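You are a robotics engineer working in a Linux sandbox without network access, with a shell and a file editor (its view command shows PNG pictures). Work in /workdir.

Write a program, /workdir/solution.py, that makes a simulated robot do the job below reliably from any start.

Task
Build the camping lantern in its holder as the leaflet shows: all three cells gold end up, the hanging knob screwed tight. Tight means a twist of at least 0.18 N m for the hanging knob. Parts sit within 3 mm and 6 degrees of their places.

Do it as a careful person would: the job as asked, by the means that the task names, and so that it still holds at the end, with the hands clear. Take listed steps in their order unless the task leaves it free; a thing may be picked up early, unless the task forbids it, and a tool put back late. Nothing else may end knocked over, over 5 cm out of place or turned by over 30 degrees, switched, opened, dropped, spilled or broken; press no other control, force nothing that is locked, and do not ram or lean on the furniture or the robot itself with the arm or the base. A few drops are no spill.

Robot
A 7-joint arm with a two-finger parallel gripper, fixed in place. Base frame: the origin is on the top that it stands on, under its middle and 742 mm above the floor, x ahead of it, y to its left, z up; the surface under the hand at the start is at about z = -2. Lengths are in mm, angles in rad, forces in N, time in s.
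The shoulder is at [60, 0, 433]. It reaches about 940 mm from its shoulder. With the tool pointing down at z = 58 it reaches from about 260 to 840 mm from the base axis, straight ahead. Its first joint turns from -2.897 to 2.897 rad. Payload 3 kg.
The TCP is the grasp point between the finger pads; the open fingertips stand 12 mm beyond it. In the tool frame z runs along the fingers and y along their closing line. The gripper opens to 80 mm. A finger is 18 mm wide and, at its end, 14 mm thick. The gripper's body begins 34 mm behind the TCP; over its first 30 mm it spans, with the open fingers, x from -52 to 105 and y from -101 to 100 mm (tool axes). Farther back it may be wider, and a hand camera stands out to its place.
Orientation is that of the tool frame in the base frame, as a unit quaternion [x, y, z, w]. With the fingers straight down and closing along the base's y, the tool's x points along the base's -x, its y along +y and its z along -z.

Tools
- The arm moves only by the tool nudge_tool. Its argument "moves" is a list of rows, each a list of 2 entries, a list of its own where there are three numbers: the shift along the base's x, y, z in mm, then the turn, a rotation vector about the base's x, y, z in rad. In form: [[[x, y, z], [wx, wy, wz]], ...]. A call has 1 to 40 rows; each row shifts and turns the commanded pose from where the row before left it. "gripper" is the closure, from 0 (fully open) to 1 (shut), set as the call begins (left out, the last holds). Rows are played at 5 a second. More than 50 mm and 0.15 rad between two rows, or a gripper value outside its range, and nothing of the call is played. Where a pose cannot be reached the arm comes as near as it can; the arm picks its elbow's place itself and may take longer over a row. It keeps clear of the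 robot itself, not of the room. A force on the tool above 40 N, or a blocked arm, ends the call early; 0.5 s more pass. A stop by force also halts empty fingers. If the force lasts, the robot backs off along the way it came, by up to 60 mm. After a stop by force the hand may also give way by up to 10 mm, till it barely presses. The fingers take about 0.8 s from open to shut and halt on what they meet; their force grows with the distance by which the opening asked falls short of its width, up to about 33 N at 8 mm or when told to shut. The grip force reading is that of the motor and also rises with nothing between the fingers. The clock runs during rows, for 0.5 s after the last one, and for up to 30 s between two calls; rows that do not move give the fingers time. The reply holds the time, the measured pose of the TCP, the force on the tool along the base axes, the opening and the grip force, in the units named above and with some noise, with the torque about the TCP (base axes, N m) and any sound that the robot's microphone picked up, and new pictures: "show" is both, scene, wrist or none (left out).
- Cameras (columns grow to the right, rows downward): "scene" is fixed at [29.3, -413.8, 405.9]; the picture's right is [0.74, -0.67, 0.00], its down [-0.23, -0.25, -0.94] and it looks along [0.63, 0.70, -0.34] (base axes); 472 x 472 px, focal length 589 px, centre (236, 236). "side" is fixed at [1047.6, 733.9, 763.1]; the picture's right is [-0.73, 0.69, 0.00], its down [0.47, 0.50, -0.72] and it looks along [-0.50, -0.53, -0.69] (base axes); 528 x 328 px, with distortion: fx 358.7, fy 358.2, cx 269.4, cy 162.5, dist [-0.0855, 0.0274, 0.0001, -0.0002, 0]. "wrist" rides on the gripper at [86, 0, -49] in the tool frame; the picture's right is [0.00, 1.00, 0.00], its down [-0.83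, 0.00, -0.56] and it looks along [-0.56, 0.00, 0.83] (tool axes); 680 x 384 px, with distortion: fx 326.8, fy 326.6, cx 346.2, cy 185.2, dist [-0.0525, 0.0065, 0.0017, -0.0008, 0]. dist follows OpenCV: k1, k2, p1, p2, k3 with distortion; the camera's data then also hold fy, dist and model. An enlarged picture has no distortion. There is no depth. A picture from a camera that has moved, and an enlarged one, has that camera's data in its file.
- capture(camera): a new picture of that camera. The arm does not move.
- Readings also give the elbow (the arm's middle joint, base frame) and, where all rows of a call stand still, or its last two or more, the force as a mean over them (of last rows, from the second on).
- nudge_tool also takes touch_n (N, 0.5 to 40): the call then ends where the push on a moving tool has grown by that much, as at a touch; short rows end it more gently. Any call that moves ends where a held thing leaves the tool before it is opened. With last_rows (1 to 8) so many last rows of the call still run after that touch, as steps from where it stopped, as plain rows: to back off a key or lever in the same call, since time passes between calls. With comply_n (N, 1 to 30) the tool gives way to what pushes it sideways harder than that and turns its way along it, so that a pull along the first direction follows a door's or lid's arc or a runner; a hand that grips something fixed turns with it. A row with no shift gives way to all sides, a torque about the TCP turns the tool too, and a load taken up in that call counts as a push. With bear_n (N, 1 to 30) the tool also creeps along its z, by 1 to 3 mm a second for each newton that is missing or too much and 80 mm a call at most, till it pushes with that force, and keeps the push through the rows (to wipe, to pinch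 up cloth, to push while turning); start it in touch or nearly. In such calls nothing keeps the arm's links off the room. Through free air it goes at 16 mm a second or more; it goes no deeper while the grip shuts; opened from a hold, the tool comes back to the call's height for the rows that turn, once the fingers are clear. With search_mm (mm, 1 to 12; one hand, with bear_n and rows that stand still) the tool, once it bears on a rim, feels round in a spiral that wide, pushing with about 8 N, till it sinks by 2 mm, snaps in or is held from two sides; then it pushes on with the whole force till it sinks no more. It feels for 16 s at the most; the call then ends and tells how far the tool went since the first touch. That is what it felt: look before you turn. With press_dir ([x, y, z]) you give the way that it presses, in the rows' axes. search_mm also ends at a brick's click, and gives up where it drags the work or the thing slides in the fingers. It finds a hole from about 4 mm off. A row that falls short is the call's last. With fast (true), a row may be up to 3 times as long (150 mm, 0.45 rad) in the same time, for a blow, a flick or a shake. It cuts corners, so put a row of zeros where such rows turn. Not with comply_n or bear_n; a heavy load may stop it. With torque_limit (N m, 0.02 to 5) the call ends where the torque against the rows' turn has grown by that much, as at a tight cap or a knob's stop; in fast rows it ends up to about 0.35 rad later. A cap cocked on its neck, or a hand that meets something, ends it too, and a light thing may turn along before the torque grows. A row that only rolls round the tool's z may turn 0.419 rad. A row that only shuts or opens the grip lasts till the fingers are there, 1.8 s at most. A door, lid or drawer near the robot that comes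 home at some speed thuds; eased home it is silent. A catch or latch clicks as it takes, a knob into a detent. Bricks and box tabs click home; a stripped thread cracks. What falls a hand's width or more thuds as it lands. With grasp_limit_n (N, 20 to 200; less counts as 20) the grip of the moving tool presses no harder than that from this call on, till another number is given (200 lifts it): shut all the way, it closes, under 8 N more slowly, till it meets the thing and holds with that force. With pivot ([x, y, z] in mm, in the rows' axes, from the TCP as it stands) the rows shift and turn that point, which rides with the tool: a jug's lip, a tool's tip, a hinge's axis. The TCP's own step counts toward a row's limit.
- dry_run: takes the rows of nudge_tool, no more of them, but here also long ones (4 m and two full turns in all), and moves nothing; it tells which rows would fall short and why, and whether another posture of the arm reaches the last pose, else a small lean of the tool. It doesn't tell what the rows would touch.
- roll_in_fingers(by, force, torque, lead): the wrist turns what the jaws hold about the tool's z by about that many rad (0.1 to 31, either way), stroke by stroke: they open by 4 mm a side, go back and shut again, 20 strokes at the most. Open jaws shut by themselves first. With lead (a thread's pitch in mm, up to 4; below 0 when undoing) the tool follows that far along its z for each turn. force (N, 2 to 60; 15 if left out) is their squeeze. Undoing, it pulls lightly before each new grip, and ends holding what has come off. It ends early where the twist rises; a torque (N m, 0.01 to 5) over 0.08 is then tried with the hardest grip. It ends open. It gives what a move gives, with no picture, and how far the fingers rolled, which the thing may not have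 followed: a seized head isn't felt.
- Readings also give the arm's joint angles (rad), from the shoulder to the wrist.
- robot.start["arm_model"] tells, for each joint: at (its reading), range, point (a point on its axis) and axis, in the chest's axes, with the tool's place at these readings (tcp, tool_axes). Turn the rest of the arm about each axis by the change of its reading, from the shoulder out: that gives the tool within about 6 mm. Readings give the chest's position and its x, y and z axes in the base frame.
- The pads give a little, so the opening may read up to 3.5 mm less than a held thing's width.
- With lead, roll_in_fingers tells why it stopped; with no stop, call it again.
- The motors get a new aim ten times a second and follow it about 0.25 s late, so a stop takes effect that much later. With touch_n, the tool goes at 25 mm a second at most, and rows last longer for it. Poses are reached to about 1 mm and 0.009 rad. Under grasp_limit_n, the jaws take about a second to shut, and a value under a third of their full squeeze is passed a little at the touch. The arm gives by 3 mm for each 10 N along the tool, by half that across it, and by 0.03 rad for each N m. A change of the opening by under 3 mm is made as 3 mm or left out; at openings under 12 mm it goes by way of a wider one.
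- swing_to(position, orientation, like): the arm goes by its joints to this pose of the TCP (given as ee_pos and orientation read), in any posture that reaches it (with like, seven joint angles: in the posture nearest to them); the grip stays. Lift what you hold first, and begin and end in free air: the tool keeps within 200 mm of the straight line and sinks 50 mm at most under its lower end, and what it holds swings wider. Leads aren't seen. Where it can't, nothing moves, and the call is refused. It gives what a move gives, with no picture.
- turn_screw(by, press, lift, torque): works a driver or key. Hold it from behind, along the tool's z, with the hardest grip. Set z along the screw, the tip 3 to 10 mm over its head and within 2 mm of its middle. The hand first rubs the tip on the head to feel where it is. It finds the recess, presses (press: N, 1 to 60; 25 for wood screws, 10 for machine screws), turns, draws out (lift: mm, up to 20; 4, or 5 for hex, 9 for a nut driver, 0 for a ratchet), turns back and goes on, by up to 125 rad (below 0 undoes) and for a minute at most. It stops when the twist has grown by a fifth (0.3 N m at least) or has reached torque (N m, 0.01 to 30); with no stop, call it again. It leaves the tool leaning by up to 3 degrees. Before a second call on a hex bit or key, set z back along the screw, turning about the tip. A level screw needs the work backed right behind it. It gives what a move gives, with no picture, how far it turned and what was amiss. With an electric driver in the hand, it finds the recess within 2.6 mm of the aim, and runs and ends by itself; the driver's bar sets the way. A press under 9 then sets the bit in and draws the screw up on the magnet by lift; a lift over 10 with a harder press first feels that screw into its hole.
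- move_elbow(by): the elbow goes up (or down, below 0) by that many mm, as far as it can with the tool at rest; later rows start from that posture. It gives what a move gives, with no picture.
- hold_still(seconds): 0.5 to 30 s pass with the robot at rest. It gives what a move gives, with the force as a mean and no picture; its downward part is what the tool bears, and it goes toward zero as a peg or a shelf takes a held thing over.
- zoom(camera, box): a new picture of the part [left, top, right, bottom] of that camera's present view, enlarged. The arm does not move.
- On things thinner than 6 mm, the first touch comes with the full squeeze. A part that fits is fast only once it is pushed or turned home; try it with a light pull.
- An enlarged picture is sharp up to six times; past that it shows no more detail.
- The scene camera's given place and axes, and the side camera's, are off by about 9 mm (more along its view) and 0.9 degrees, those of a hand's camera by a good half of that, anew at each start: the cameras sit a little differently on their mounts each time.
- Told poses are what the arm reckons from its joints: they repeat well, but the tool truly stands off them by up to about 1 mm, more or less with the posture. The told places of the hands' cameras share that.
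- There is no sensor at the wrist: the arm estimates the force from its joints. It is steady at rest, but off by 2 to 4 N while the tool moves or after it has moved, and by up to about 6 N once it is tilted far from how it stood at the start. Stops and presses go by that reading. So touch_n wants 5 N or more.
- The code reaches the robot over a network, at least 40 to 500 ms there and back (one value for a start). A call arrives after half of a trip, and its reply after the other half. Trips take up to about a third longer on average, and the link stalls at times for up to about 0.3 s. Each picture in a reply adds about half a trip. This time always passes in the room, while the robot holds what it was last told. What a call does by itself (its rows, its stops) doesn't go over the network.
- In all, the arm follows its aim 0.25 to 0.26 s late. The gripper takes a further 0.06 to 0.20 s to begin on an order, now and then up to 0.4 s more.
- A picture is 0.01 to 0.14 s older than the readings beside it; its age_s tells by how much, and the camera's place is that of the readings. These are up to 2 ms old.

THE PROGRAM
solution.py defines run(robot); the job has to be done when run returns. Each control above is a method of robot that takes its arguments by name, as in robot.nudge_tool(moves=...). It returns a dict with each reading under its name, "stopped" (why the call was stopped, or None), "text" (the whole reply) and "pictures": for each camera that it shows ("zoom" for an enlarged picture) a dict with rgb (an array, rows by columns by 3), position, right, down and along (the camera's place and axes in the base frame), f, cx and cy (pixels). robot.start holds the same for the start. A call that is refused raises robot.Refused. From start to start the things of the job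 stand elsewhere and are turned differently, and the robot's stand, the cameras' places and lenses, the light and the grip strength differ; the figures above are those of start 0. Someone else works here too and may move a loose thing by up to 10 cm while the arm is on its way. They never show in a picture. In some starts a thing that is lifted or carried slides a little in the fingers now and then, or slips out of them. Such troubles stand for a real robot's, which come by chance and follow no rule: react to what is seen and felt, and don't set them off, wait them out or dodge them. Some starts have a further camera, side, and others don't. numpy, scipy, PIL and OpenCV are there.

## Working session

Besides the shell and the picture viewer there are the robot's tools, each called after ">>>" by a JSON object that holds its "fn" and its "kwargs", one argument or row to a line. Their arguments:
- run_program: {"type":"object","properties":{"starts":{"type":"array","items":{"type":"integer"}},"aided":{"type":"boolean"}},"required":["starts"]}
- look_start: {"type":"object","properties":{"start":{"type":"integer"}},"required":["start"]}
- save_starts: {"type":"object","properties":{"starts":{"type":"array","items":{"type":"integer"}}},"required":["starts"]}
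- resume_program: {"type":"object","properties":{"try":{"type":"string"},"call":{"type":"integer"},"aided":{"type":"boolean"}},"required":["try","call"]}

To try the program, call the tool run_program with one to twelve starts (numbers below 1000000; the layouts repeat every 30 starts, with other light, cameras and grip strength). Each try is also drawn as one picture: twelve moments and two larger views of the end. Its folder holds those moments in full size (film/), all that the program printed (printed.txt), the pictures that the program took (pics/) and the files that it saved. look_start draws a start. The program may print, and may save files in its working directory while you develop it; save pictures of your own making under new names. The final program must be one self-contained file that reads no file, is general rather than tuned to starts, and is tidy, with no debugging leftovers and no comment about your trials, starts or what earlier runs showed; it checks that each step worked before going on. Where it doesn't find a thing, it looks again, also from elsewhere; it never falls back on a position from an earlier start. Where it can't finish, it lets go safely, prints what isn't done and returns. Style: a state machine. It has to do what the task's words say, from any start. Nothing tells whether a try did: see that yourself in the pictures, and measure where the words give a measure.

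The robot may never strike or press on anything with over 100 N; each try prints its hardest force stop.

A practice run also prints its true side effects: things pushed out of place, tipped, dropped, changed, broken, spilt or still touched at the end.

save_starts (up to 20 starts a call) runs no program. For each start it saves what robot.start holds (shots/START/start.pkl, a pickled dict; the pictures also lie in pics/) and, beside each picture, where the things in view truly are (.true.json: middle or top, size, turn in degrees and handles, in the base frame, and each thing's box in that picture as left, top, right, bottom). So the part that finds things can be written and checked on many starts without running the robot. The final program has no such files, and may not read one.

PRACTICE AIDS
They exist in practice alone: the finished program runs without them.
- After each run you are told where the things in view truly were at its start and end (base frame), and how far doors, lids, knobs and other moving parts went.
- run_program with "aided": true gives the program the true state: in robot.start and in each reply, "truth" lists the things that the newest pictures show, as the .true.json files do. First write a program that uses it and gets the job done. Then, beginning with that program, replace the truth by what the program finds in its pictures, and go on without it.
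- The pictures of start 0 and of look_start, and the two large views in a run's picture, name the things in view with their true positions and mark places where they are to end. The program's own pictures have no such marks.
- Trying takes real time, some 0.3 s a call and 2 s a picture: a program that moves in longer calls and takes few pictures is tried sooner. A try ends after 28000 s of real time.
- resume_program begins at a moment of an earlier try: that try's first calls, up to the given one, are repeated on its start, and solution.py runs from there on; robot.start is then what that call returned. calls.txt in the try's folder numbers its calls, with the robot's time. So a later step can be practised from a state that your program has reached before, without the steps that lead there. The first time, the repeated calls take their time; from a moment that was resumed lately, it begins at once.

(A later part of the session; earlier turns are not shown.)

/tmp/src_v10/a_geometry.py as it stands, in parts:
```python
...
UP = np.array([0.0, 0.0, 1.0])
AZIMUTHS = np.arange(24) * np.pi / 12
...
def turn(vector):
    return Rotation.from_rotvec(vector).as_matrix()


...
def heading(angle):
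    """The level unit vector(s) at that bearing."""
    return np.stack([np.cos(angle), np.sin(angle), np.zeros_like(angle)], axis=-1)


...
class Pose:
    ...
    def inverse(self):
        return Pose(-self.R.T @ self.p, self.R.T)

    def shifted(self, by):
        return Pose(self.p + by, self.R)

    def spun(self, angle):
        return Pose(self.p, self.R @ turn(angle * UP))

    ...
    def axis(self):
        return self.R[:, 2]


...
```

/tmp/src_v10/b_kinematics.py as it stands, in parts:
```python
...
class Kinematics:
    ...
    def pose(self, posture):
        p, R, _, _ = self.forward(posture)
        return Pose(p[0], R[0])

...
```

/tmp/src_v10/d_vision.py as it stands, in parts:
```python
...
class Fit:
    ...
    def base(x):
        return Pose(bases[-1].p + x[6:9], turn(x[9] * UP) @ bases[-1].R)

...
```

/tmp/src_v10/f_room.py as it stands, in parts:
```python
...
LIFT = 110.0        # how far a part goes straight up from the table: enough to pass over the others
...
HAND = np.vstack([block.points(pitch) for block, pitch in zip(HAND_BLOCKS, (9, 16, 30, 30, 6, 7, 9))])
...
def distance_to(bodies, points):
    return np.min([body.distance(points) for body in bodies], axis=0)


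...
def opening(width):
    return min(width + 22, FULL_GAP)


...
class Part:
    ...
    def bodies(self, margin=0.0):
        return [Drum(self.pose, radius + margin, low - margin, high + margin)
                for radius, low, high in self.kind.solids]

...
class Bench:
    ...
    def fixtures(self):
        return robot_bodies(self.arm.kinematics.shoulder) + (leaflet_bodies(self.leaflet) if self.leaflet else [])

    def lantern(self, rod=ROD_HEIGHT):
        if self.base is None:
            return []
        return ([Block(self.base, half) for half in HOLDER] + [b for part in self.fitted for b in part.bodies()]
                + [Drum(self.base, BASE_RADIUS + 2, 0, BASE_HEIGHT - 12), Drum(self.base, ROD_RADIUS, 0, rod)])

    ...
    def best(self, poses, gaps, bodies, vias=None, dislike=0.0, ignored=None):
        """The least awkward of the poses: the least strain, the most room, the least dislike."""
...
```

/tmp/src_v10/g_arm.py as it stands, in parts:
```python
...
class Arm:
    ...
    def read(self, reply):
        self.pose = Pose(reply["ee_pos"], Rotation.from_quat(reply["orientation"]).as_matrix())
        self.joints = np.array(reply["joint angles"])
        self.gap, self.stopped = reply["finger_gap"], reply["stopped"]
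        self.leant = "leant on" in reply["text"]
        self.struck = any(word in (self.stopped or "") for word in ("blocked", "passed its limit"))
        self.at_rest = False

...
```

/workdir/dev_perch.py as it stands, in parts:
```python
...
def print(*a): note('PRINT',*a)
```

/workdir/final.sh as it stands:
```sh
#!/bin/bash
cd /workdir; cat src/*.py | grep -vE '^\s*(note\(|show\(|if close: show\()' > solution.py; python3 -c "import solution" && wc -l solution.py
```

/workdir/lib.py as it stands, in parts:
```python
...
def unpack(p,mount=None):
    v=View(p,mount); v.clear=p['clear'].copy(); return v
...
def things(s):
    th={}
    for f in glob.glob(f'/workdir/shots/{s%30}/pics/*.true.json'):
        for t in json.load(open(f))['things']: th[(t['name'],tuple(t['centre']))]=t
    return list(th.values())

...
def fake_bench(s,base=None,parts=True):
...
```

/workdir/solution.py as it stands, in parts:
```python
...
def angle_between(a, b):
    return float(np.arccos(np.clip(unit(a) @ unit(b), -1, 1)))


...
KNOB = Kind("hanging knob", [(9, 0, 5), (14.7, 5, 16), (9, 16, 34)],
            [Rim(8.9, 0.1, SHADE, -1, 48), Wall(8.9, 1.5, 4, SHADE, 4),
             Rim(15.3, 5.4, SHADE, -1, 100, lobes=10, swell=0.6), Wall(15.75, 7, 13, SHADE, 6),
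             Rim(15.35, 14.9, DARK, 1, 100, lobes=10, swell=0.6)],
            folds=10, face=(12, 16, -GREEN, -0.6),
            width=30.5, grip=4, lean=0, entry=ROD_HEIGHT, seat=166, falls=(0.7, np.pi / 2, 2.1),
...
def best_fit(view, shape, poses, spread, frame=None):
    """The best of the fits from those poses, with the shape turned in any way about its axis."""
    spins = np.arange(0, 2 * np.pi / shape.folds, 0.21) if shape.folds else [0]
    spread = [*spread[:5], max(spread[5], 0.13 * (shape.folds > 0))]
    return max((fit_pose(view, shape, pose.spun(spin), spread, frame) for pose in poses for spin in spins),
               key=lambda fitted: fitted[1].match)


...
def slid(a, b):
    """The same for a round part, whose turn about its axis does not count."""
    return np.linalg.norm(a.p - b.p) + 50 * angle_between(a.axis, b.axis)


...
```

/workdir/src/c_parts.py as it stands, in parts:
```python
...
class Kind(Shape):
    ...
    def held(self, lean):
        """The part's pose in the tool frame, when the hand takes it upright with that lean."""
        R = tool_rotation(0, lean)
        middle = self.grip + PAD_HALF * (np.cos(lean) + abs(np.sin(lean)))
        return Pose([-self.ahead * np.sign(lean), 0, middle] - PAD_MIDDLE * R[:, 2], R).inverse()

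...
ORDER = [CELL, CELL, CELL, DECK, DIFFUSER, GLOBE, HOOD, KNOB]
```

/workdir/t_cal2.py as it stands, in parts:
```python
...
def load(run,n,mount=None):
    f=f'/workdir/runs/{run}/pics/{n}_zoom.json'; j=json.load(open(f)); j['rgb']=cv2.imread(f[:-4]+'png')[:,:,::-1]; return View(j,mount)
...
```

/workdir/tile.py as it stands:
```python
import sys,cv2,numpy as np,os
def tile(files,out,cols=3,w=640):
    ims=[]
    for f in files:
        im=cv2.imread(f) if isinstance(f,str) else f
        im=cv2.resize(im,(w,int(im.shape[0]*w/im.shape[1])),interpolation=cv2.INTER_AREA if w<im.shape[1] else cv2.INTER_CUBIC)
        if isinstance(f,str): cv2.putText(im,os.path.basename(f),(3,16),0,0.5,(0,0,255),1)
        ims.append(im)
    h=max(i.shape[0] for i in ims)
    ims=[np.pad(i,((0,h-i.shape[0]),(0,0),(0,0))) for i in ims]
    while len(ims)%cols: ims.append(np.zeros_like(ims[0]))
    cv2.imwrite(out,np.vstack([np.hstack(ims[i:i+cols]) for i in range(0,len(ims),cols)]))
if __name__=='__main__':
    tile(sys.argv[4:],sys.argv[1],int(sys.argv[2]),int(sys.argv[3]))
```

View /workdir/runs/055_start38/film.png

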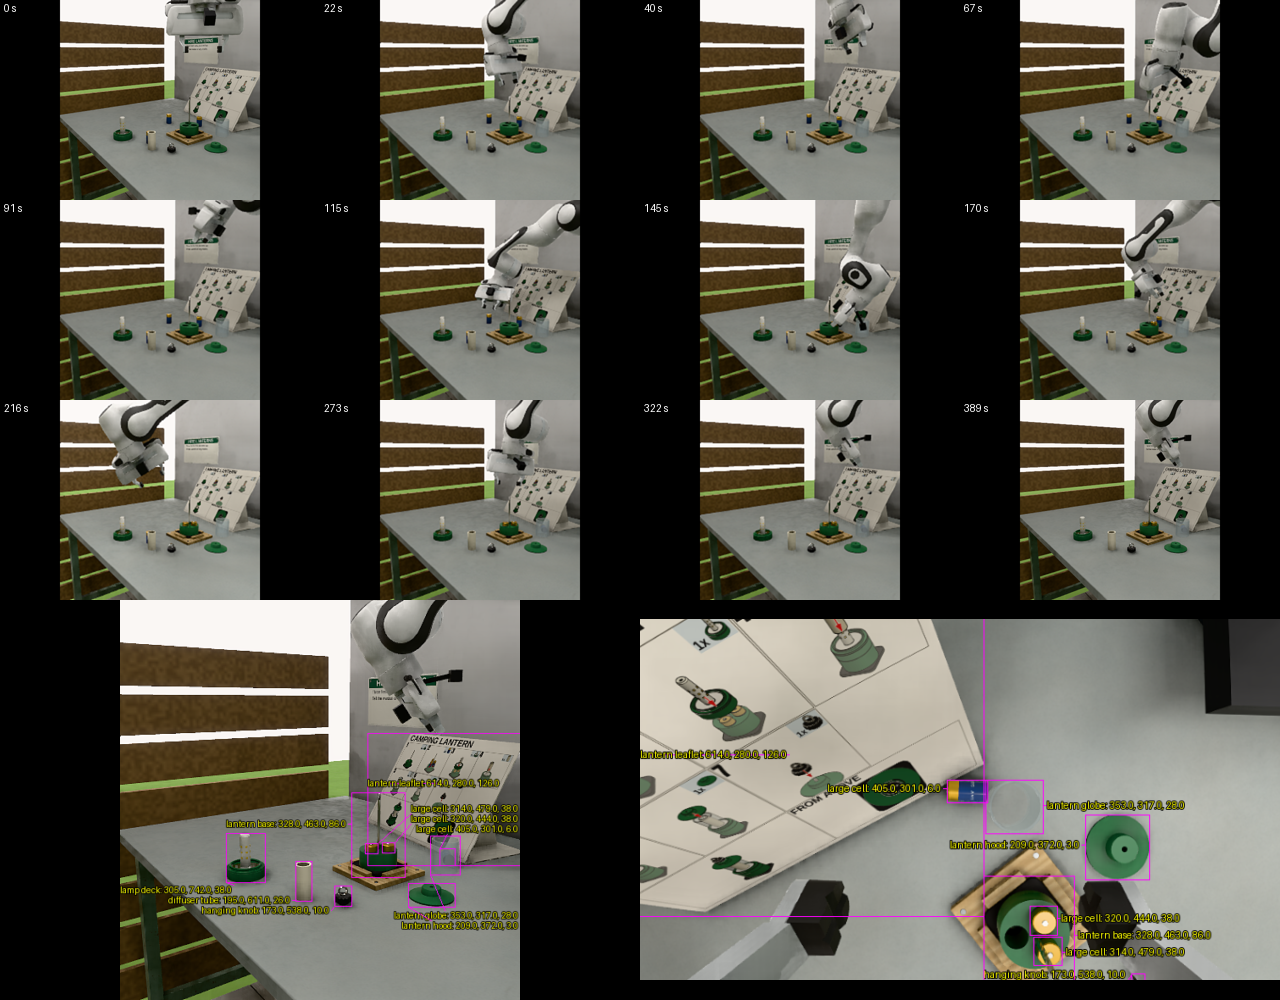

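```bash
cd /workdir && grep -n "LEAFLET_CORNERS =" -B1 -A3 src/*.py; grep -n "^def spot_leaflet" -A42 src/e_*; python3 - <<'EOF'
exec(open('lib.py').read())
print([t for t in things(8) if 'leaflet' in t['name']])
E=[]
for f in sorted(glob.glob('runs/0[3-5]*/log.txt')):
    s=int(re.search(r'start(\d+)',f)[1]); m=re.search(r'LEAFLET \[(.*?)\]',open(f).read()); T=[t for t in things(s) if 'leaflet' in t['name']]
    if m and T:
        d=(np.array(m[1].split(),float)-T[0]['centre'])@turn(UP*np.radians(T[0]['yaw'])); E.append(d[:2])
E=np.array(E); print(len(E),np.percentile(E,[0,5,50,95,100],axis=0).T)
EOF
```

```text
src/e_detect.py-86-
src/e_detect.py:87:LEAFLET_CORNERS = np.array([[-210, 45, 265], [-210, -96, 3], [210, -96, 3], [210, 45, 265.0]])
src/e_detect.py-88-
src/e_detect.py-89-
src/e_detect.py-90-def spot_leaflet(views, base):
90:def spot_leaflet(views, base):
91-    """The pose of the leaflet, from its foot and side edges, or None. It faces the holder."""
92-    steps = np.linspace(0.03, 0.97, 24)[:, None]
93-    corners = zip(LEAFLET_CORNERS, LEAFLET_CORNERS[1:])
94-    edge = np.vstack([a + steps * (b - a) for a, b in corners])
95-    inward = np.repeat([[1, 0, 0], unit(LEAFLET_CORNERS[0] - LEAFLET_CORNERS[1]), [-1, 0, 0]], 24, axis=0)
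96-    levels = [cv2.GaussianBlur(view.rgb @ IVORY, (0, 0), 1.0) for view in views]
97-
98-    def support(tries, width):
99-        R = turn(tries[:, 2:] * UP).transpose(0, 2, 1)
100-        total = np.zeros((len(tries), len(edge)))
101-        for view, level in zip(views, levels):
102-            pixels = [view.project((edge + side * width * inward + tries[:, None] * [1, 1, 0]) @ R + base)
103-                      for side in (1, -1)]
104-            inner, outer = (cv2.remap(level, np.clip(p, -1, 1e4).astype(np.float32), None, cv2.INTER_LINEAR)
105-                            for p in pixels)
106-            total += (np.clip(inner - outer, 0, 1) - 0.45) * view.shows(pixels[0]) * view.shows(pixels[1])
107-        return np.clip(total, -0.45, 0.55).mean(axis=1)
108-
109-    pitch = np.array([30, 20, 0.1])
110-    ranges = np.arange(-8, 9), np.arange(9, 27), np.arange(63)
111-    tries = np.stack(np.meshgrid(*ranges), axis=-1).reshape(-1, 3) * pitch
112-    nearby = np.stack(np.meshgrid(*[np.arange(-2, 3)] * 3), axis=-1).reshape(-1, 3)
113-    for width in (22, 10, 5, 4):
114-        score = support(tries, width)
115-        best = tries[np.argsort(-score)[:12]]
116-        pitch = pitch / 2.5
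117-        tries = (best[:, None] + nearby * pitch).reshape(-1, 3)
118-    if score.max() < 0.15:
119-        return None
120-    return Pose(base, turn(best[0, 2] * UP)) @ Pose(best[0] * [1, 1, 0])
121-
122-
[]
61 [[-443.04  -89.75    0.4   213.89  229.44]
 [-847.84  -81.65   -0.15  196.1   387.31]]
```

```bash
cd /workdir && python3 - <<'EOF'
exec(open('lib.py').read())
E=[]
for f in sorted(glob.glob('runs/0[3-5]*/log.txt')):
    s=int(re.search(r'start(\d+)',f)[1]); m=re.search(r'LEAFLET \[(.*?)\]',open(f).read()); T=[t for t in things(s) if 'leaflet' in t['name']]
    if m and T:
        p=np.array(m[1].split(),float); d=(p-T[0]['centre'])@turn(UP*np.radians(T[0]['yaw']))
        if np.hypot(*d[:2])>8: print(f[5:-8],p,T[0]['centre'],len(T))
        else: E.append(d[:2])
E=np.array(E); print(len(E),np.percentile(E,[0,5,50,95,100],axis=0).T)
print([t for t in things(0) if 'leaflet' in t['name']])
EOF
```

```text
031_start41 [387.62 589.28  -5.1 ] [212.0, 483.0, 123.0] 1
031_start58 [522.05  27.14  -8.83] [724.0, 135.0, 129.0] 1
032_start62 [583.95 -13.25  -1.6 ] [420.0, 406.0, 128.0] 1
032_start63 [641.61 495.14  -5.83] [-198.0, 631.0, 132.0] 1
032_start71 [388.63 589.04  -2.16] [212.0, 483.0, 123.0] 1
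034_start77 [453.71 605.85  -8.06] [564.0, 541.0, 130.0] 1
036_start92 [584.46 -10.6   -3.22] [420.0, 406.0, 128.0] 1
036_start93 [643.98 497.    -2.34] [-198.0, 631.0, 132.0] 1
037_start101 [388.94 588.33  -5.07] [212.0, 483.0, 123.0] 1
047_start62 [584.64 -11.17  -1.13] [420.0, 406.0, 128.0] 1
053_start145 [-18.7  634.64  -5.47] [434.0, 462.0, 126.0] 1
055_start145 [-18.65 634.64  -5.01] [434.0, 462.0, 126.0] 1
49 [[-3.44 -2.51  0.4   3.34  3.79]
 [-2.77 -2.08 -0.06  2.95  3.35]]
[]
```

```bash
cd /workdir && cat > t_far2.py <<'EOF'
exec(open('lib.py').read())
B=fake_bench(12,parts=False); print(B.base.p, B.arm.kinematics.low, B.arm.kinematics.high)
for kind in dict.fromkeys(ORDER):
  for r in (900,935,970,1000):
    part=Part(kind,Pose([*(r*heading(0.1))[:2],B.table])); B.loose=[part]; out=[]
    for lean in (0.2,0.45,0.6,0.75,0.9,1.05,-0.2,-0.45,-0.6,-0.75,-0.9):
        poses=[part.pose.spun(s)@kind.held(lean).inverse() for s in AZIMUTHS]
        poses=[p for p in poses if p.axis@heading(0.1)>0.8*abs(np.sin(lean))]
        room=distance_to(part.bodies(),np.array([p(HAND) for p in poses])).min(axis=1)
        R=B.best(poses,[opening(kind.width),kind.width],B.lantern()+B.fixtures(),[p.shifted(LIFT*UP) for p in poses],np.where(room>3,0,np.inf),part)
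        if R.cost<np.inf: out.append(f'{lean}:{R.cost:.0f}')
    print(kind.name,r,*out,flush=True)
EOF
timeout 560 python3 t_far2.py
```

```text
[570. 130.  -8.] [-2.81 -1.68 -1.6   0.19 -2.78 -0.53 -3.5 ] [2.05 1.68 1.6  2.95 2.78 3.07 1.93]
cell 900 0.45:1 0.6:0 0.75:1 -0.45:1 -0.6:2 -0.75:1 -0.9:1
cell 935
cell 970
cell 1000
lamp deck 900 0.45:0 0.6:0 0.75:0 0.9:1 1.05:1 -0.45:0 -0.6:1 -0.75:1 -0.9:1
lamp deck 935 0.75:1 0.9:2 1.05:2 -0.75:2 -0.9:2
lamp deck 970
lamp deck 1000
diffuser tube 900 0.45:0 0.6:0 0.75:0 0.9:1 1.05:1 -0.45:1 -0.6:1 -0.75:1 -0.9:1
diffuser tube 935
diffuser tube 970
diffuser tube 1000
globe 900 0.45:0 0.6:0 0.75:0 0.9:1 1.05:1 -0.45:1 -0.6:1 -0.75:1 -0.9:1
globe 935
globe 970
globe 1000
hood 900 0.6:2 -0.6:5 -0.75:3 -0.9:3
hood 935
hood 970
hood 1000
hanging knob 900 -0.75:4 -0.9:3
hanging knob 935
hanging knob 970
hanging knob 1000
```

```bash
cd /workdir && cat > t_kreg.py <<'EOF'
exec(open('lib.py').read())
rng=np.random.default_rng(0); C=[]
for f in sorted(glob.glob('runs/0[2-5]*/data.pkl')):
    if int(f[5:8]) not in (26,29,30,31,32,36,37,53,55) or os.path.getsize(f)>4e8: continue
    try: D=pickle.load(open(f,'rb'))['shown']
    except Exception: continue
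    K=[d for d in D if d['name']=='hanging knob']
    for i in rng.permutation(len(K))[:max(3,min(len(K)//3,10))]: C.append((f[5:-9],K[i]))
R=[]
for name,d in C:
    v=unpack(d['view']); p=Pose(*d['pose']); row=[angle_between(p.axis,UP)]; P=[]
    for KNOB_LOBES in ((0,4.4,16),(16.7,4.4,16)):
        q,f=best_fit(v,KNOB,[p],[3,3,1,0,0,0]); row+=[f.match,f.seen]; P.append(q)
    R.append(row+[slid(*P)])
R=np.array(R); print(len(R))
for label,s in (('upright',(R[:,0]<0.3)&(R[:,1]>0.6)),('fallen',(R[:,0]>0.3)&(R[:,1]>0.6)),('absent',R[:,1]<0.5)):
    print(label,s.sum(),'old',np.percentile(R[s,1],[0,5,50,100]),'new',np.percentile(R[s,3],[0,5,50,100]),'seen',R[s,2].min().round(2),R[s,4].min().round(2),'shift',np.percentile(R[s,5],[50,95,100]))
EOF
timeout 570 python3 t_kreg.py; ./final.sh; awk 'length>120' solution.py | wc -l; grep -cE "note\(|show\(|pickle|truth|open\(" solution.py; cp solution.py /tmp/final_v5.py; rm -rf /tmp/src_v11; cp -r src /tmp/src_v11; diff /tmp/final_v4.py solution.py
```

```text
304
upright 182 old [0.63 0.79 0.92 1.  ] new [0.63 0.85 0.96 1.  ] seen 0.27 0.27 shift [0.   0.14 0.45]
fallen 53 old [0.61 0.8  0.92 1.  ] new [0.61 0.8  0.94 1.  ] seen 0.11 0.11 shift [0.   0.05 0.12]
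absent 61 old [0.   0.1  0.26 0.49] new [0.   0.1  0.26 0.49] seen 0.45 0.44 shift [0.   1.76 3.2 ]
1769 solution.py
0
0
205a206
> KNOB_LOBES = (16.7, 4.4, 16)                # a cylinder round them: radius, low, high
291c292
<         if self is KNOB:    # black before black makes no edge
---
>         if self is KNOB:    # black before black makes no edge, and the lobes hide most of the boss under them
292a294
>             seen &= ~hidden(points, eye, [KNOB_LOBES]) | (points[:, 2] > KNOB_LOBES[1])
1454c1456
< TIGHT = 0.36            # N m on the knob; the task asks for 0.18 at least
---
> TIGHT = 0.33            # N m on the knob; the task asks for 0.18 at least
1455a1458
> FIRM = 40.0             # a squeeze under which the pads do not ride over the knob's lobes
1472a1476
>         self.placed = False     # whether it was left there and is still to be checked
1493,1494c1497,1498
<         """The kind of part that is to go on next."""
<         return ORDER[len(self.bench.fitted)]
---
>         """The kind of part that is to go on next; None once all are on."""
>         return next(iter(ORDER[len(self.bench.fitted):]), None)
1683c1687
<         self.held = None
---
>         self.held, self.placed = None, True
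1691a1696
>         self.placed = False
1706,1708c1711,1716
<         """Turns the knob, from straight above, till it is tight; one that has jammed is backed off first."""
<         arm, held = self.arm, KNOB.held(0)
<         self.reach = self.bench.plan_fit(KNOB, held, self.part.pose.p)
---
>         """Gives the knob a few turns from straight above; one that has jammed is backed off first.
> 
>         The elbow wanders and the fingers creep down with the strokes, so each round begins with a new approach.
>         """
>         arm, self.placed = self.arm, True
>         self.reach = self.bench.plan_fit(KNOB, KNOB.held(0), self.part.pose.p)
1714,1722c1722,1727
<         if self.tight:
<             arm.roll(by=-7, force=30, lead=-THREAD_LEAD)
<         self.tight = False
<         for _ in range(6):
<             arm.roll(by=25, force=20, lead=THREAD_LEAD, torque=TIGHT)
<             if "torque asked for" in (arm.stopped or ""):
<                 self.tight = True
<                 break
<         self.troubles += 2
---
>         jammed, self.tight = self.tight, False
>         if jammed:
>             arm.roll(by=-7, force=FIRM, lead=-THREAD_LEAD)
>         arm.roll(by=25, force=FIRM, lead=THREAD_LEAD, torque=TIGHT)
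>         self.tight = "torque asked for" in (arm.stopped or "")
>         self.troubles += 2 if jammed else 0.5
1733,1734c1738,1740
<         lost, self.held = self.held is not None, None
<         if lost:
---
>         if self.held:
>             self.held = None
>             self.placed = self.part.kind is self.due and level_distance(self.arm.pose.p, self.seat) < 80
1737c1743
<         if lost and self.part.kind is self.due and level_distance(self.arm.pose.p, self.seat) < 80:
---
>         if self.placed:
1739c1745,1747
<         return self.survey if self.bench.base else self.find_holder
---
>         if self.due:
>             return self.survey if self.bench.base else self.find_holder
>         return None
```

>>> {"fn": "run_program", "kwargs": {
  "starts": [156,157,158,159,160,161,162,163,164,165,166,167]
}}

```text
start 156: the program ran to its end; ended at 781 s after 360 calls; force stops 0; side effects: none; picture: runs/056_start156/film.png
truly, at the start (base frame, mm): large cell middle [601.0, 166.0, 19.0], turned -54.0 degrees; large cell middle [250.0, -1.0, 19.0], turned 79.0 degrees; large cell middle [369.0, 245.0, 19.0], turned 131.0 degrees; lamp deck middle [546.0, 69.0, 40.0], turned 7.0 degrees; diffuser tube middle [397.0, 334.0, 28.0], turned 7.0 degrees; lantern globe middle [630.0, 363.0, 29.0], turned -48.0 degrees; lantern hood middle [681.0, 481.0, 4.0], turned 53.0 degrees; hanging knob middle [537.0, 425.0, 11.0], turned 136.0 degrees; lantern base middle [484.0, 291.0, 88.0], turned 50.0 degrees
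truly, at the end (base frame, mm): large cell middle [464.0, 283.0, 39.0], turned 109.0 degrees; large cell middle [487.0, 312.0, 39.0], turned 126.0 degrees; large cell middle [499.0, 277.0, 39.0], turned -178.0 degrees; lamp deck middle [484.0, 292.0, 94.0], turned 38.0 degrees; diffuser tube middle [484.0, 292.0, 104.0], turned -8.0 degrees; lantern globe middle [484.0, 291.0, 105.0], turned -47.0 degrees; lantern hood middle [484.0, 291.0, 150.0], turned 84.0 degrees; hanging knob middle [484.0, 291.0, 177.0], turned 130.0 degrees; lantern base middle [484.0, 291.0, 88.0], turned 51.0 degrees; lantern leaflet middle [236.0, 453.0, 127.0], turned 52.0 degrees
The lantern is built.

start 157: the program ran to its end; ended at 894 s after 455 calls; force stops 0; side effects: none; picture: runs/056_start157/film.png
truly, at the start (base frame, mm): large cell middle [291.0, 423.0, 17.0], turned 90.0 degrees; large cell middle [-11.0, 305.0, 17.0], turned -92.0 degrees; large cell middle [69.0, 435.0, 17.0], turned 107.0 degrees; lamp deck middle [-108.0, 414.0, 38.0], turned -82.0 degrees; diffuser tube middle [376.0, 629.0, 26.0], turned -158.0 degrees; lantern globe middle [281.0, 619.0, 27.0], turned -162.0 degrees; lantern hood middle [163.0, 667.0, 2.0], turned -170.0 degrees; hanging knob middle [376.0, 539.0, 9.0], turned -164.0 degrees; lantern leaflet middle [-76.0, 690.0, 125.0], turned 40.0 degrees; lantern base middle [198.0, 515.0, 86.0], turned 41.0 degrees
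truly, at the end (base frame, mm): large cell middle [178.0, 510.0, 37.0], turned -121.0 degrees; large cell middle [213.0, 499.0, 37.0], turned 175.0 degrees; large cell middle [205.0, 535.0, 37.0], turned 123.0 degrees; lamp deck middle [198.0, 514.0, 92.0], turned -152.0 degrees; diffuser tube middle [198.0, 514.0, 102.0], turned 117.0 degrees; lantern globe middle [198.0, 515.0, 103.0], turned -161.0 degrees; lantern hood middle [198.0, 514.0, 148.0], turned -166.0 degrees; hanging knob middle [198.0, 515.0, 175.0], turned 152.0 degrees; lantern base middle [198.0, 515.0, 86.0], turned 42.0 degrees; lantern leaflet middle [-76.0, 690.0, 125.0], turned 40.0 degrees
grip: the cell is no longer where it was
grip: the way up ended early (stopped in row 4: the held thing left the tool; the commanded pose is now the measured one)
The lantern is built.

start 158: the program ran to its end; ended at 662 s after 339 calls; force stops 0; side effects: none; picture: runs/056_start158/film.png
truly, at the start (base frame, mm): large cell middle [251.0, 625.0, 15.0], turned 18.0 degrees; large cell middle [512.0, 550.0, 15.0], turned 131.0 degrees; large cell middle [470.0, 403.0, 15.0], turned -174.0 degrees; lamp deck middle [305.0, 742.0, 36.0], turned 150.0 degrees; diffuser tube middle [195.0, 611.0, 24.0], turned -144.0 degrees; lantern globe middle [354.0, 318.0, 25.0], turned -154.0 degrees; lantern hood middle [209.0, 372.0, 0.0], turned -66.0 degrees; hanging knob middle [173.0, 538.0, 7.0], turned -70.0 degrees; lantern leaflet middle [614.0, 280.0, 123.0], turned -152.0 degrees; lantern base middle [328.0, 463.0, 84.0], turned -142.0 degrees
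truly, at the end (base frame, mm): large cell middle [349.0, 466.0, 35.0], turned 43.0 degrees; large cell middle [321.0, 443.0, 35.0], turned 55.0 degrees; large cell middle [315.0, 480.0, 35.0], turned -135.0 degrees; lamp deck middle [328.0, 463.0, 90.0], turned 136.0 degrees; diffuser tube middle [328.0, 463.0, 100.0], turned -158.0 degrees; lantern globe middle [328.0, 463.0, 101.0], turned -137.0 degrees; lantern hood middle [328.0, 463.0, 146.0], turned -79.0 degrees; hanging knob middle [328.0, 463.0, 173.0], turned -119.0 degrees; lantern base middle [328.0, 463.0, 84.0], turned -141.0 degrees
The lantern is built.

start 159: the program ran to its end; ended at 0 s after 0 calls; force stops 0; side effects: none; picture: runs/056_start159/film.png
truly, at the start (base frame, mm): large cell middle [80.0, 612.0, 15.0], turned 117.0 degrees; large cell middle [134.0, 807.0, 15.0], turned -54.0 degrees; large cell middle [124.0, 655.0, 15.0], turned 108.0 degrees; lamp deck middle [193.0, 727.0, 35.0], turned 12.0 degrees; diffuser tube middle [326.0, 446.0, 24.0], turned -133.0 degrees; lantern globe middle [115.0, 351.0, 25.0], turned -163.0 degrees; lantern hood middle [243.0, 321.0, 0.0], turned 74.0 degrees; hanging knob middle [49.0, 555.0, 7.0], turned 163.0 degrees; lantern base middle [192.0, 536.0, 84.0], turned -85.0 degrees
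truly, at the end (base frame, mm): large cell middle [80.0, 612.0, 15.0], turned 117.0 degrees; large cell middle [134.0, 807.0, 15.0], turned -54.0 degrees; large cell middle [124.0, 655.0, 15.0], turned 108.0 degrees; lamp deck middle [193.0, 727.0, 35.0], turned 12.0 degrees; diffuser tube middle [326.0, 446.0, 24.0], turned -133.0 degrees; lantern globe middle [115.0, 351.0, 25.0], turned -163.0 degrees; lantern hood middle [243.0, 321.0, 0.0], turned 74.0 degrees; hanging knob middle [49.0, 555.0, 7.0], turned 163.0 degrees; lantern base middle [192.0, 536.0, 84.0], turned -85.0 degrees
find_holder: the lantern base is nowhere to be seen
find_holder: the lantern base is nowhere to be seen
find_holder: the lantern base is nowhere to be seen
find_holder: the lantern base is nowhere to be seen
find_holder: the lantern base is nowhere to be seen
find_holder: the lantern base is nowhere to be seen
find_holder: the lantern base is nowhere to be seen
find_holder: the lantern base is nowhere to be seen
find_holder: the lantern base is nowhere to be seen
find_holder: the lantern base is nowhere to be seen
find_holder: the lantern base is nowhere to be seen
find_holder: the lantern base is nowhere to be seen
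Not done: cell, cell, cell, lamp deck, diffuser tube, globe, hood, hanging knob

start 160: the program ran to its end; ended at 595 s after 374 calls; force stops 0; side effects: none; picture: runs/056_start160/film.png
truly, at the start (base frame, mm): large cell middle [560.0, 193.0, 23.0], turned -12.0 degrees; large cell middle [155.0, 192.0, 23.0], turned 41.0 degrees; large cell middle [491.0, 394.0, 23.0], turned -29.0 degrees; lamp deck middle [269.0, 191.0, 43.0], turned 153.0 degrees; diffuser tube middle [691.0, 126.0, 32.0], turned -89.0 degrees; lantern globe middle [477.0, 151.0, 33.0], turned 132.0 degrees; lantern hood middle [593.0, 514.0, 8.0], turned -44.0 degrees; hanging knob middle [721.0, 322.0, 15.0], turned -177.0 degrees; lantern base middle [466.0, 276.0, 92.0], turned 41.0 degrees; lantern leaflet middle [319.0, 566.0, 131.0], turned 33.0 degrees
truly, at the end (base frame, mm): large cell middle [275.0, 408.0, 11.0], turned 123.0 degrees; large cell middle [481.0, 260.0, 43.0], turned -9.0 degrees; large cell middle [445.0, 271.0, 43.0], turned -30.0 degrees; lamp deck middle [613.0, 192.0, 43.0], turned -23.0 degrees; diffuser tube middle [691.0, 126.0, 32.0], turned -89.0 degrees; lantern globe middle [477.0, 151.0, 33.0], turned 132.0 degrees; lantern hood middle [593.0, 514.0, 8.0], turned -44.0 degrees; hanging knob middle [721.0, 322.0, 15.0], turned -177.0 degrees; lantern leaflet middle [319.0, 566.0, 131.0], turned 33.0 degrees; lantern base middle [466.0, 275.0, 92.0], turned 41.0 degrees
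insert: the way down is not free (stopped in row 5: the held thing left the tool; the commanded pose is now the measured one)
verify: the cell is not in its place
carry: a swing ended early (the held thing left the tool; the commanded pose is now the measured one)
inspect: the hand cannot get at the cell
inspect: the hand cannot get at the cell
inspect: the hand cannot get at the cell
inspect: the hand cannot get at the cell
Not done: cell, lamp deck, diffuser tube, globe, hood, hanging knob

start 161: the program ran to its end; ended at 469 s after 299 calls; force stops 0; side effects: none; picture: runs/056_start161/film.png
truly, at the start (base frame, mm): large cell middle [428.0, 533.0, 17.0], turned 143.0 degrees; large cell middle [278.0, 269.0, 17.0], turned 55.0 degrees; large cell middle [143.0, 350.0, 17.0], turned 156.0 degrees; lamp deck middle [39.0, 318.0, 38.0], turned -45.0 degrees; diffuser tube middle [211.0, 368.0, 26.0], turned 139.0 degrees; lantern globe middle [559.0, 399.0, 27.0], turned 2.0 degrees; lantern hood middle [534.0, 704.0, 2.0], turned -156.0 degrees; hanging knob middle [274.0, 564.0, 9.0], turned -151.0 degrees; lantern base middle [337.0, 440.0, 86.0], turned 46.0 degrees; lantern leaflet middle [69.0, 623.0, 125.0], turned 36.0 degrees
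truly, at the end (base frame, mm): large cell middle [317.0, 434.0, 37.0], turned -11.0 degrees; large cell middle [343.0, 460.0, 37.0], turned 107.0 degrees; large cell middle [352.0, 425.0, 37.0], turned 7.0 degrees; lamp deck middle [337.0, 440.0, 92.0], turned -90.0 degrees; diffuser tube middle [337.0, 440.0, 102.0], turned 124.0 degrees; lantern globe middle [337.0, 440.0, 103.0], turned 17.0 degrees; lantern hood middle [534.0, 704.0, 2.0], turned -156.0 degrees; hanging knob middle [274.0, 564.0, 9.0], turned -151.0 degrees; lantern base middle [337.0, 440.0, 86.0], turned 46.0 degrees
inspect: the hand cannot get at the hood
inspect: the hand cannot get at the hood
inspect: the hand cannot get at the hood
inspect: the hand cannot get at the hood
Not done: hood, hanging knob

start 162: the program ran to its end; ended at 800 s after 395 calls; force stops 0; side effects: none; picture: runs/056_start162/film.png
truly, at the start (base frame, mm): large cell middle [442.0, 27.0, 23.0], turned -162.0 degrees; large cell middle [394.0, 274.0, 23.0], turned -31.0 degrees; large cell middle [417.0, 127.0, 23.0], turned -21.0 degrees; lamp deck middle [318.0, 274.0, 44.0], turned 91.0 degrees; diffuser tube middle [811.0, -69.0, 32.0], turned 112.0 degrees; lantern globe middle [684.0, 245.0, 33.0], turned -92.0 degrees; lantern hood middle [866.0, 141.0, 8.0], turned -34.0 degrees; hanging knob middle [815.0, 20.0, 15.0], turned -29.0 degrees; lantern leaflet middle [666.0, 422.0, 131.0], turned -7.0 degrees; lantern base middle [570.0, 130.0, 92.0], turned -4.0 degrees
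truly, at the end (base frame, mm): large cell middle [553.0, 142.0, 43.0], turned 32.0 degrees; large cell middle [590.0, 140.0, 43.0], turned 17.0 degrees; large cell middle [569.0, 109.0, 43.0], turned 101.0 degrees; lamp deck middle [570.0, 130.0, 98.0], turned 61.0 degrees; diffuser tube middle [569.0, 131.0, 108.0], turned 133.0 degrees; lantern globe middle [570.0, 130.0, 109.0], turned -115.0 degrees; lantern hood middle [570.0, 131.0, 154.0], turned 85.0 degrees; hanging knob middle [570.0, 130.0, 181.0], turned -44.0 degrees; lantern base middle [570.0, 130.0, 92.0], turned -4.0 degrees
carry: a swing ended early (the held thing left the tool; the commanded pose is now the measured one)
The lantern is built.

start 163: the program ran to its end; ended at 934 s after 470 calls; force stops 1, the hardest at 40 N; side effects: none; picture: runs/056_start163/film.png
truly, at the start (base frame, mm): large cell middle [428.0, 369.0, 17.0], turned 94.0 degrees; large cell middle [310.0, 209.0, 17.0], turned -87.0 degrees; large cell middle [299.0, 273.0, 17.0], turned -29.0 degrees; lamp deck middle [339.0, 102.0, 37.0], turned 165.0 degrees; diffuser tube middle [740.0, 156.0, 26.0], turned 146.0 degrees; lantern globe middle [580.0, 373.0, 27.0], turned 80.0 degrees; lantern hood middle [747.0, 256.0, 2.0], turned -111.0 degrees; hanging knob middle [595.0, 151.0, 9.0], turned -86.0 degrees; lantern base middle [470.0, 252.0, 86.0], turned 7.0 degrees
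truly, at the end (base frame, mm): large cell middle [486.0, 265.0, 37.0], turned 115.0 degrees; large cell middle [473.0, 231.0, 37.0], turned -58.0 degrees; large cell middle [450.0, 260.0, 37.0], turned 86.0 degrees; lamp deck middle [469.0, 252.0, 91.0], turned -29.0 degrees; diffuser tube middle [470.0, 252.0, 102.0], turned 164.0 degrees; lantern globe middle [469.0, 252.0, 103.0], turned 81.0 degrees; lantern hood middle [470.0, 252.0, 148.0], turned -94.0 degrees; hanging knob middle [470.0, 252.0, 175.0], turned -136.0 degrees; lantern base middle [470.0, 252.0, 86.0], turned 8.0 degrees; lantern leaflet middle [511.0, 563.0, 125.0], turned 9.0 degrees
grip: the way up ended early (stopped in row 7: the held thing left the tool; the commanded pose is now the measured one)
grip: the cell is no longer where it was
The lantern is built.

start 164: the program ran to its end; ended at 734 s after 358 calls; force stops 0; side effects: none; picture: runs/056_start164/film.png
truly, at the start (base frame, mm): large cell middle [415.0, 598.0, 24.0], turned 61.0 degrees; large cell middle [539.0, 685.0, 24.0], turned 164.0 degrees; large cell middle [496.0, 444.0, 24.0], turned 177.0 degrees; lamp deck middle [589.0, 574.0, 44.0], turned -3.0 degrees; diffuser tube middle [363.0, 687.0, 33.0], turned -32.0 degrees; lantern globe middle [153.0, 436.0, 34.0], turned -159.0 degrees; lantern hood middle [217.0, 296.0, 9.0], turned -23.0 degrees; hanging knob middle [62.0, 528.0, 16.0], turned 29.0 degrees; lantern leaflet middle [600.0, 277.0, 132.0], turned -148.0 degrees
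truly, at the end (base frame, mm): large cell middle [331.0, 474.0, 44.0], turned 18.0 degrees; large cell middle [359.0, 498.0, 44.0], turned -101.0 degrees; large cell middle [324.0, 510.0, 44.0], turned -165.0 degrees; lamp deck middle [337.0, 493.0, 98.0], turned -4.0 degrees; diffuser tube middle [337.0, 493.0, 108.0], turned -30.0 degrees; lantern globe middle [337.0, 493.0, 110.0], turned -173.0 degrees; lantern hood middle [338.0, 494.0, 155.0], turned -22.0 degrees; hanging knob middle [338.0, 494.0, 182.0], turned -39.0 degrees; lantern base middle [338.0, 494.0, 93.0], turned -139.0 degrees
The lantern is built.

start 165: the program ran to its end; ended at 781 s after 390 calls; force stops 0; side effects: none; picture: runs/056_start165/film.png
truly, at the start (base frame, mm): large cell middle [457.0, 568.0, 23.0], turned -19.0 degrees; large cell middle [22.0, 304.0, 23.0], turned -74.0 degrees; large cell middle [93.0, 519.0, 23.0], turned -31.0 degrees; lamp deck middle [-5.0, 425.0, 43.0], turned -61.0 degrees; diffuser tube middle [361.0, 466.0, 31.0], turned 146.0 degrees; lantern globe middle [187.0, 411.0, 33.0], turned -110.0 degrees; lantern hood middle [346.0, 715.0, 8.0], turned 42.0 degrees; hanging knob middle [363.0, 585.0, 15.0], turned -69.0 degrees
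truly, at the end (base frame, mm): large cell middle [221.0, 551.0, 43.0], turned 175.0 degrees; large cell middle [245.0, 578.0, 43.0], turned -134.0 degrees; large cell middle [257.0, 544.0, 43.0], turned -135.0 degrees; lamp deck middle [241.0, 558.0, 97.0], turned -92.0 degrees; diffuser tube middle [242.0, 558.0, 107.0], turned 160.0 degrees; lantern globe middle [241.0, 558.0, 109.0], turned -110.0 degrees; lantern hood middle [240.0, 557.0, 154.0], turned 42.0 degrees; hanging knob middle [241.0, 557.0, 181.0], turned -112.0 degrees; lantern base middle [241.0, 557.0, 91.0], turned 49.0 degrees; lantern leaflet middle [3.0, 752.0, 131.0], turned 55.0 degrees
grip: the cell is no longer where it was
The lantern is built.

start 166: the program ran to its end; ended at 753 s after 359 calls; force stops 0; side effects: none; picture: runs/056_start166/film.png
truly, at the start (base frame, mm): large cell middle [225.0, 566.0, 15.0], turned -12.0 degrees; large cell middle [294.0, 659.0, 15.0], turned 95.0 degrees; large cell middle [403.0, 518.0, 15.0], turned -154.0 degrees; lamp deck middle [616.0, 647.0, 36.0], turned -165.0 degrees; diffuser tube middle [98.0, 309.0, 24.0], turned -160.0 degrees; lantern globe middle [381.0, 373.0, 25.0], turned -60.0 degrees; lantern hood middle [220.0, 252.0, 0.0], turned -122.0 degrees; hanging knob middle [-14.0, 317.0, 7.0], turned -29.0 degrees
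truly, at the end (base frame, mm): large cell middle [283.0, 444.0, 35.0], turned -77.0 degrees; large cell middle [247.0, 453.0, 35.0], turned -126.0 degrees; large cell middle [258.0, 417.0, 35.0], turned 120.0 degrees; lamp deck middle [262.0, 438.0, 90.0], turned 61.0 degrees; diffuser tube middle [262.0, 439.0, 100.0], turned -175.0 degrees; lantern globe middle [262.0, 439.0, 101.0], turned -43.0 degrees; lantern hood middle [263.0, 438.0, 146.0], turned -121.0 degrees; hanging knob middle [262.0, 438.0, 173.0], turned -156.0 degrees; lantern base middle [262.0, 438.0, 84.0], turned -134.0 degrees
The lantern is built.

start 167: the program ran to its end; ended at 918 s after 461 calls; force stops 0; side effects: none; picture: runs/056_start167/film.png
truly, at the start (base frame, mm): large cell middle [659.0, 236.0, 25.0], turned 162.0 degrees; large cell middle [371.0, 385.0, 25.0], turned -77.0 degrees; large cell middle [418.0, 236.0, 25.0], turned 1.0 degrees; lamp deck middle [292.0, 282.0, 45.0], turned 153.0 degrees; diffuser tube middle [537.0, 430.0, 33.0], turned 40.0 degrees; lantern globe middle [711.0, 330.0, 35.0], turned -104.0 degrees; lantern hood middle [838.0, 313.0, 10.0], turned 37.0 degrees; hanging knob middle [661.0, 118.0, 17.0], turned -166.0 degrees; lantern base middle [537.0, 289.0, 93.0], turned 2.0 degrees
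truly, at the end (base frame, mm): large cell middle [517.0, 298.0, 45.0], turned 16.0 degrees; large cell middle [555.0, 300.0, 45.0], turned -114.0 degrees; large cell middle [538.0, 268.0, 45.0], turned 17.0 degrees; lamp deck middle [536.0, 288.0, 99.0], turned 138.0 degrees; diffuser tube middle [537.0, 289.0, 109.0], turned 25.0 degrees; lantern globe middle [536.0, 288.0, 111.0], turned -120.0 degrees; lantern hood middle [537.0, 289.0, 156.0], turned 157.0 degrees; hanging knob middle [536.0, 289.0, 183.0], turned 168.0 degrees; lantern base middle [536.0, 289.0, 93.0], turned 3.0 degrees; lantern leaflet middle [558.0, 609.0, 132.0], turned 3.0 degrees
insert: the way down is not free (stopped in row 8: the held thing left the tool; the commanded pose is now the measured one)
verify: the cell is not in its place
The lantern is built.
```

```bash
cd /workdir; ls; ls src; wc -l src/*; cat runs/056_start159/printed.txt | head -30; cat lib.py
```

```text
__pycache__
build.sh
cmp.py
dev.py
dev_drop.py
dev_drop2.py
dev_perch.py
dev_truth.py
dev_x.py
e1.py
e2.py
e3.py
final.sh
geo.py
geo2.py
lib.py
mont.py
old_job.py
pics
runs
shots
slips.sh
solution.py
src
start0
story.sh
sub.py
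summ.py
t1.py
t2.py
t_base.py
t_cal.py
t_cal2.py
t_cal3.py
t_cal4.py
t_cal5.py
t_det.py
t_det2.py
t_dim.py
t_dim2.py
t_edges.py
t_fallen.py
t_far.py
t_far2.py
t_ik.py
t_kheld.py
t_knob.py
t_kreg.py
t_land.py
t_land2.py
t_leaf.py
t_mast.py
t_perch.py
t_perch2.py
t_perch3.py
t_plan.py
t_plate.py
t_roll.py
t_route.py
t_sens.py
t_side.py
t_slide.py
t_story.py
t_wall.py
tile.py
x0.py
x_survey.py
a_geometry.py
b_kinematics.py
c_parts.py
d_vision.py
e_detect.py
f_room.py
g_arm.py
h_scout.py
i_job.py
   91 src/a_geometry.py
   98 src/b_kinematics.py
  194 src/c_parts.py
  236 src/d_vision.py
  122 src/e_detect.py
  402 src/f_room.py
  160 src/g_arm.py
  163 src/h_scout.py
  325 src/i_job.py
 1791 total
find_holder: the lantern base is nowhere to be seen
find_holder: the lantern base is nowhere to be seen
find_holder: the lantern base is nowhere to be seen
find_holder: the lantern base is nowhere to be seen
find_holder: the lantern base is nowhere to be seen
find_holder: the lantern base is nowhere to be seen
find_holder: the lantern base is nowhere to be seen
find_holder: the lantern base is nowhere to be seen
find_holder: the lantern base is nowhere to be seen
find_holder: the lantern base is nowhere to be seen
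find_holder: the lantern base is nowhere to be seen
find_holder: the lantern base is nowhere to be seen
Not done: cell, cell, cell, lamp deck, diffuser tube, globe, hood, hanging knob
import os; os.environ['OMP_NUM_THREADS']='1'; os.environ['OPENBLAS_NUM_THREADS']='1'
import pickle,json,glob,re,sys,time
for f in sorted(glob.glob('/workdir/src/*.py')): exec(compile(open(f).read(),f,'exec'))
from tile import tile
np.set_printoptions(suppress=True,precision=2,linewidth=200,legacy='1.25')
def unpack(p,mount=None):
    v=View(p,mount); v.clear=p['clear'].copy(); return v
NAMES={'large cell':CELL,'lamp deck':DECK,'diffuser tube':DIFFUSER,'lantern globe':GLOBE,'lantern hood':HOOD,'hanging knob':KNOB}
def draw(im,v,shape,pose,c=(0,0,255)):
    P=shape.outline((pose.inverse()@v.pose).p)[0]; uv=v.project(pose(P))
    for u in uv[v.shows(uv)]: cv2.circle(im,tuple(np.round(u*16).astype(int).tolist()),10,c,-1,cv2.LINE_AA,4)
    return im
def bgr(v): return v.rgb[:,:,::-1].astype(np.uint8).copy()

def things(s):
    th={}
    for f in glob.glob(f'/workdir/shots/{s%30}/pics/*.true.json'):
        for t in json.load(open(f))['things']: th[(t['name'],tuple(t['centre']))]=t
    return list(th.values())

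class FA: pass
def fake_bench(s,base=None,parts=True):
    S=pickle.load(open(f'/workdir/shots/{s%30}/start.pkl','rb')); a=FA(); a.kinematics=Kinematics(S); a.joints=np.array(S['joint angles']); a.failed=[]; a.gap=50; B=Bench(a); T=things(s)
    b=[t for t in T if t['name']=='lantern base']
    if base is not None: B.base=base
    elif b: b=b[0]; B.base=Pose([*b['centre'][:2],b['foot_top_z'][1]-175],turn(UP*np.radians(b['yaw'])))
    else:
        return None
    z=B.table
    for t in T:
        if parts and t['name'] in NAMES: B.loose.append(Part(NAMES[t['name']],Pose([*t['centre'][:2],z])))
        if 'leaflet' in t['name']: B.leaflet=Pose([*t['centre'][:2],z],turn(UP*np.radians(t['yaw'])))
    return B
def run_views(run,wide=True):
    D=pickle.load(open(f'/workdir/runs/{run}/data.pkl','rb')); mount=Pose(*D['mount']); out=[]
    for f in sorted(glob.glob(f'/workdir/runs/{run}/pics/*_zoom.json')):
        j=json.load(open(f)); im=cv2.imread(f[:-4]+'png')[:,:,::-1]
        if wide and j['f']/im.shape[1]>0.6: continue
        j['rgb']=im; v=View(j,mount); v.name=os.path.basename(f)[:3]; out.append(v)
    return D,out
```

>>> {"fn": "save_starts", "kwargs": {
  "starts": [159,160,161]
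}}

```text
shots/159: start.pkl, pics/000_scene.true.json, pics/000_wrist.true.json, pics/000_side.true.json
shots/160: start.pkl, pics/000_scene.true.json, pics/000_wrist.true.json, pics/000_side.true.json
shots/161: start.pkl, pics/000_scene.true.json, pics/000_wrist.true.json, pics/000_side.true.json
```

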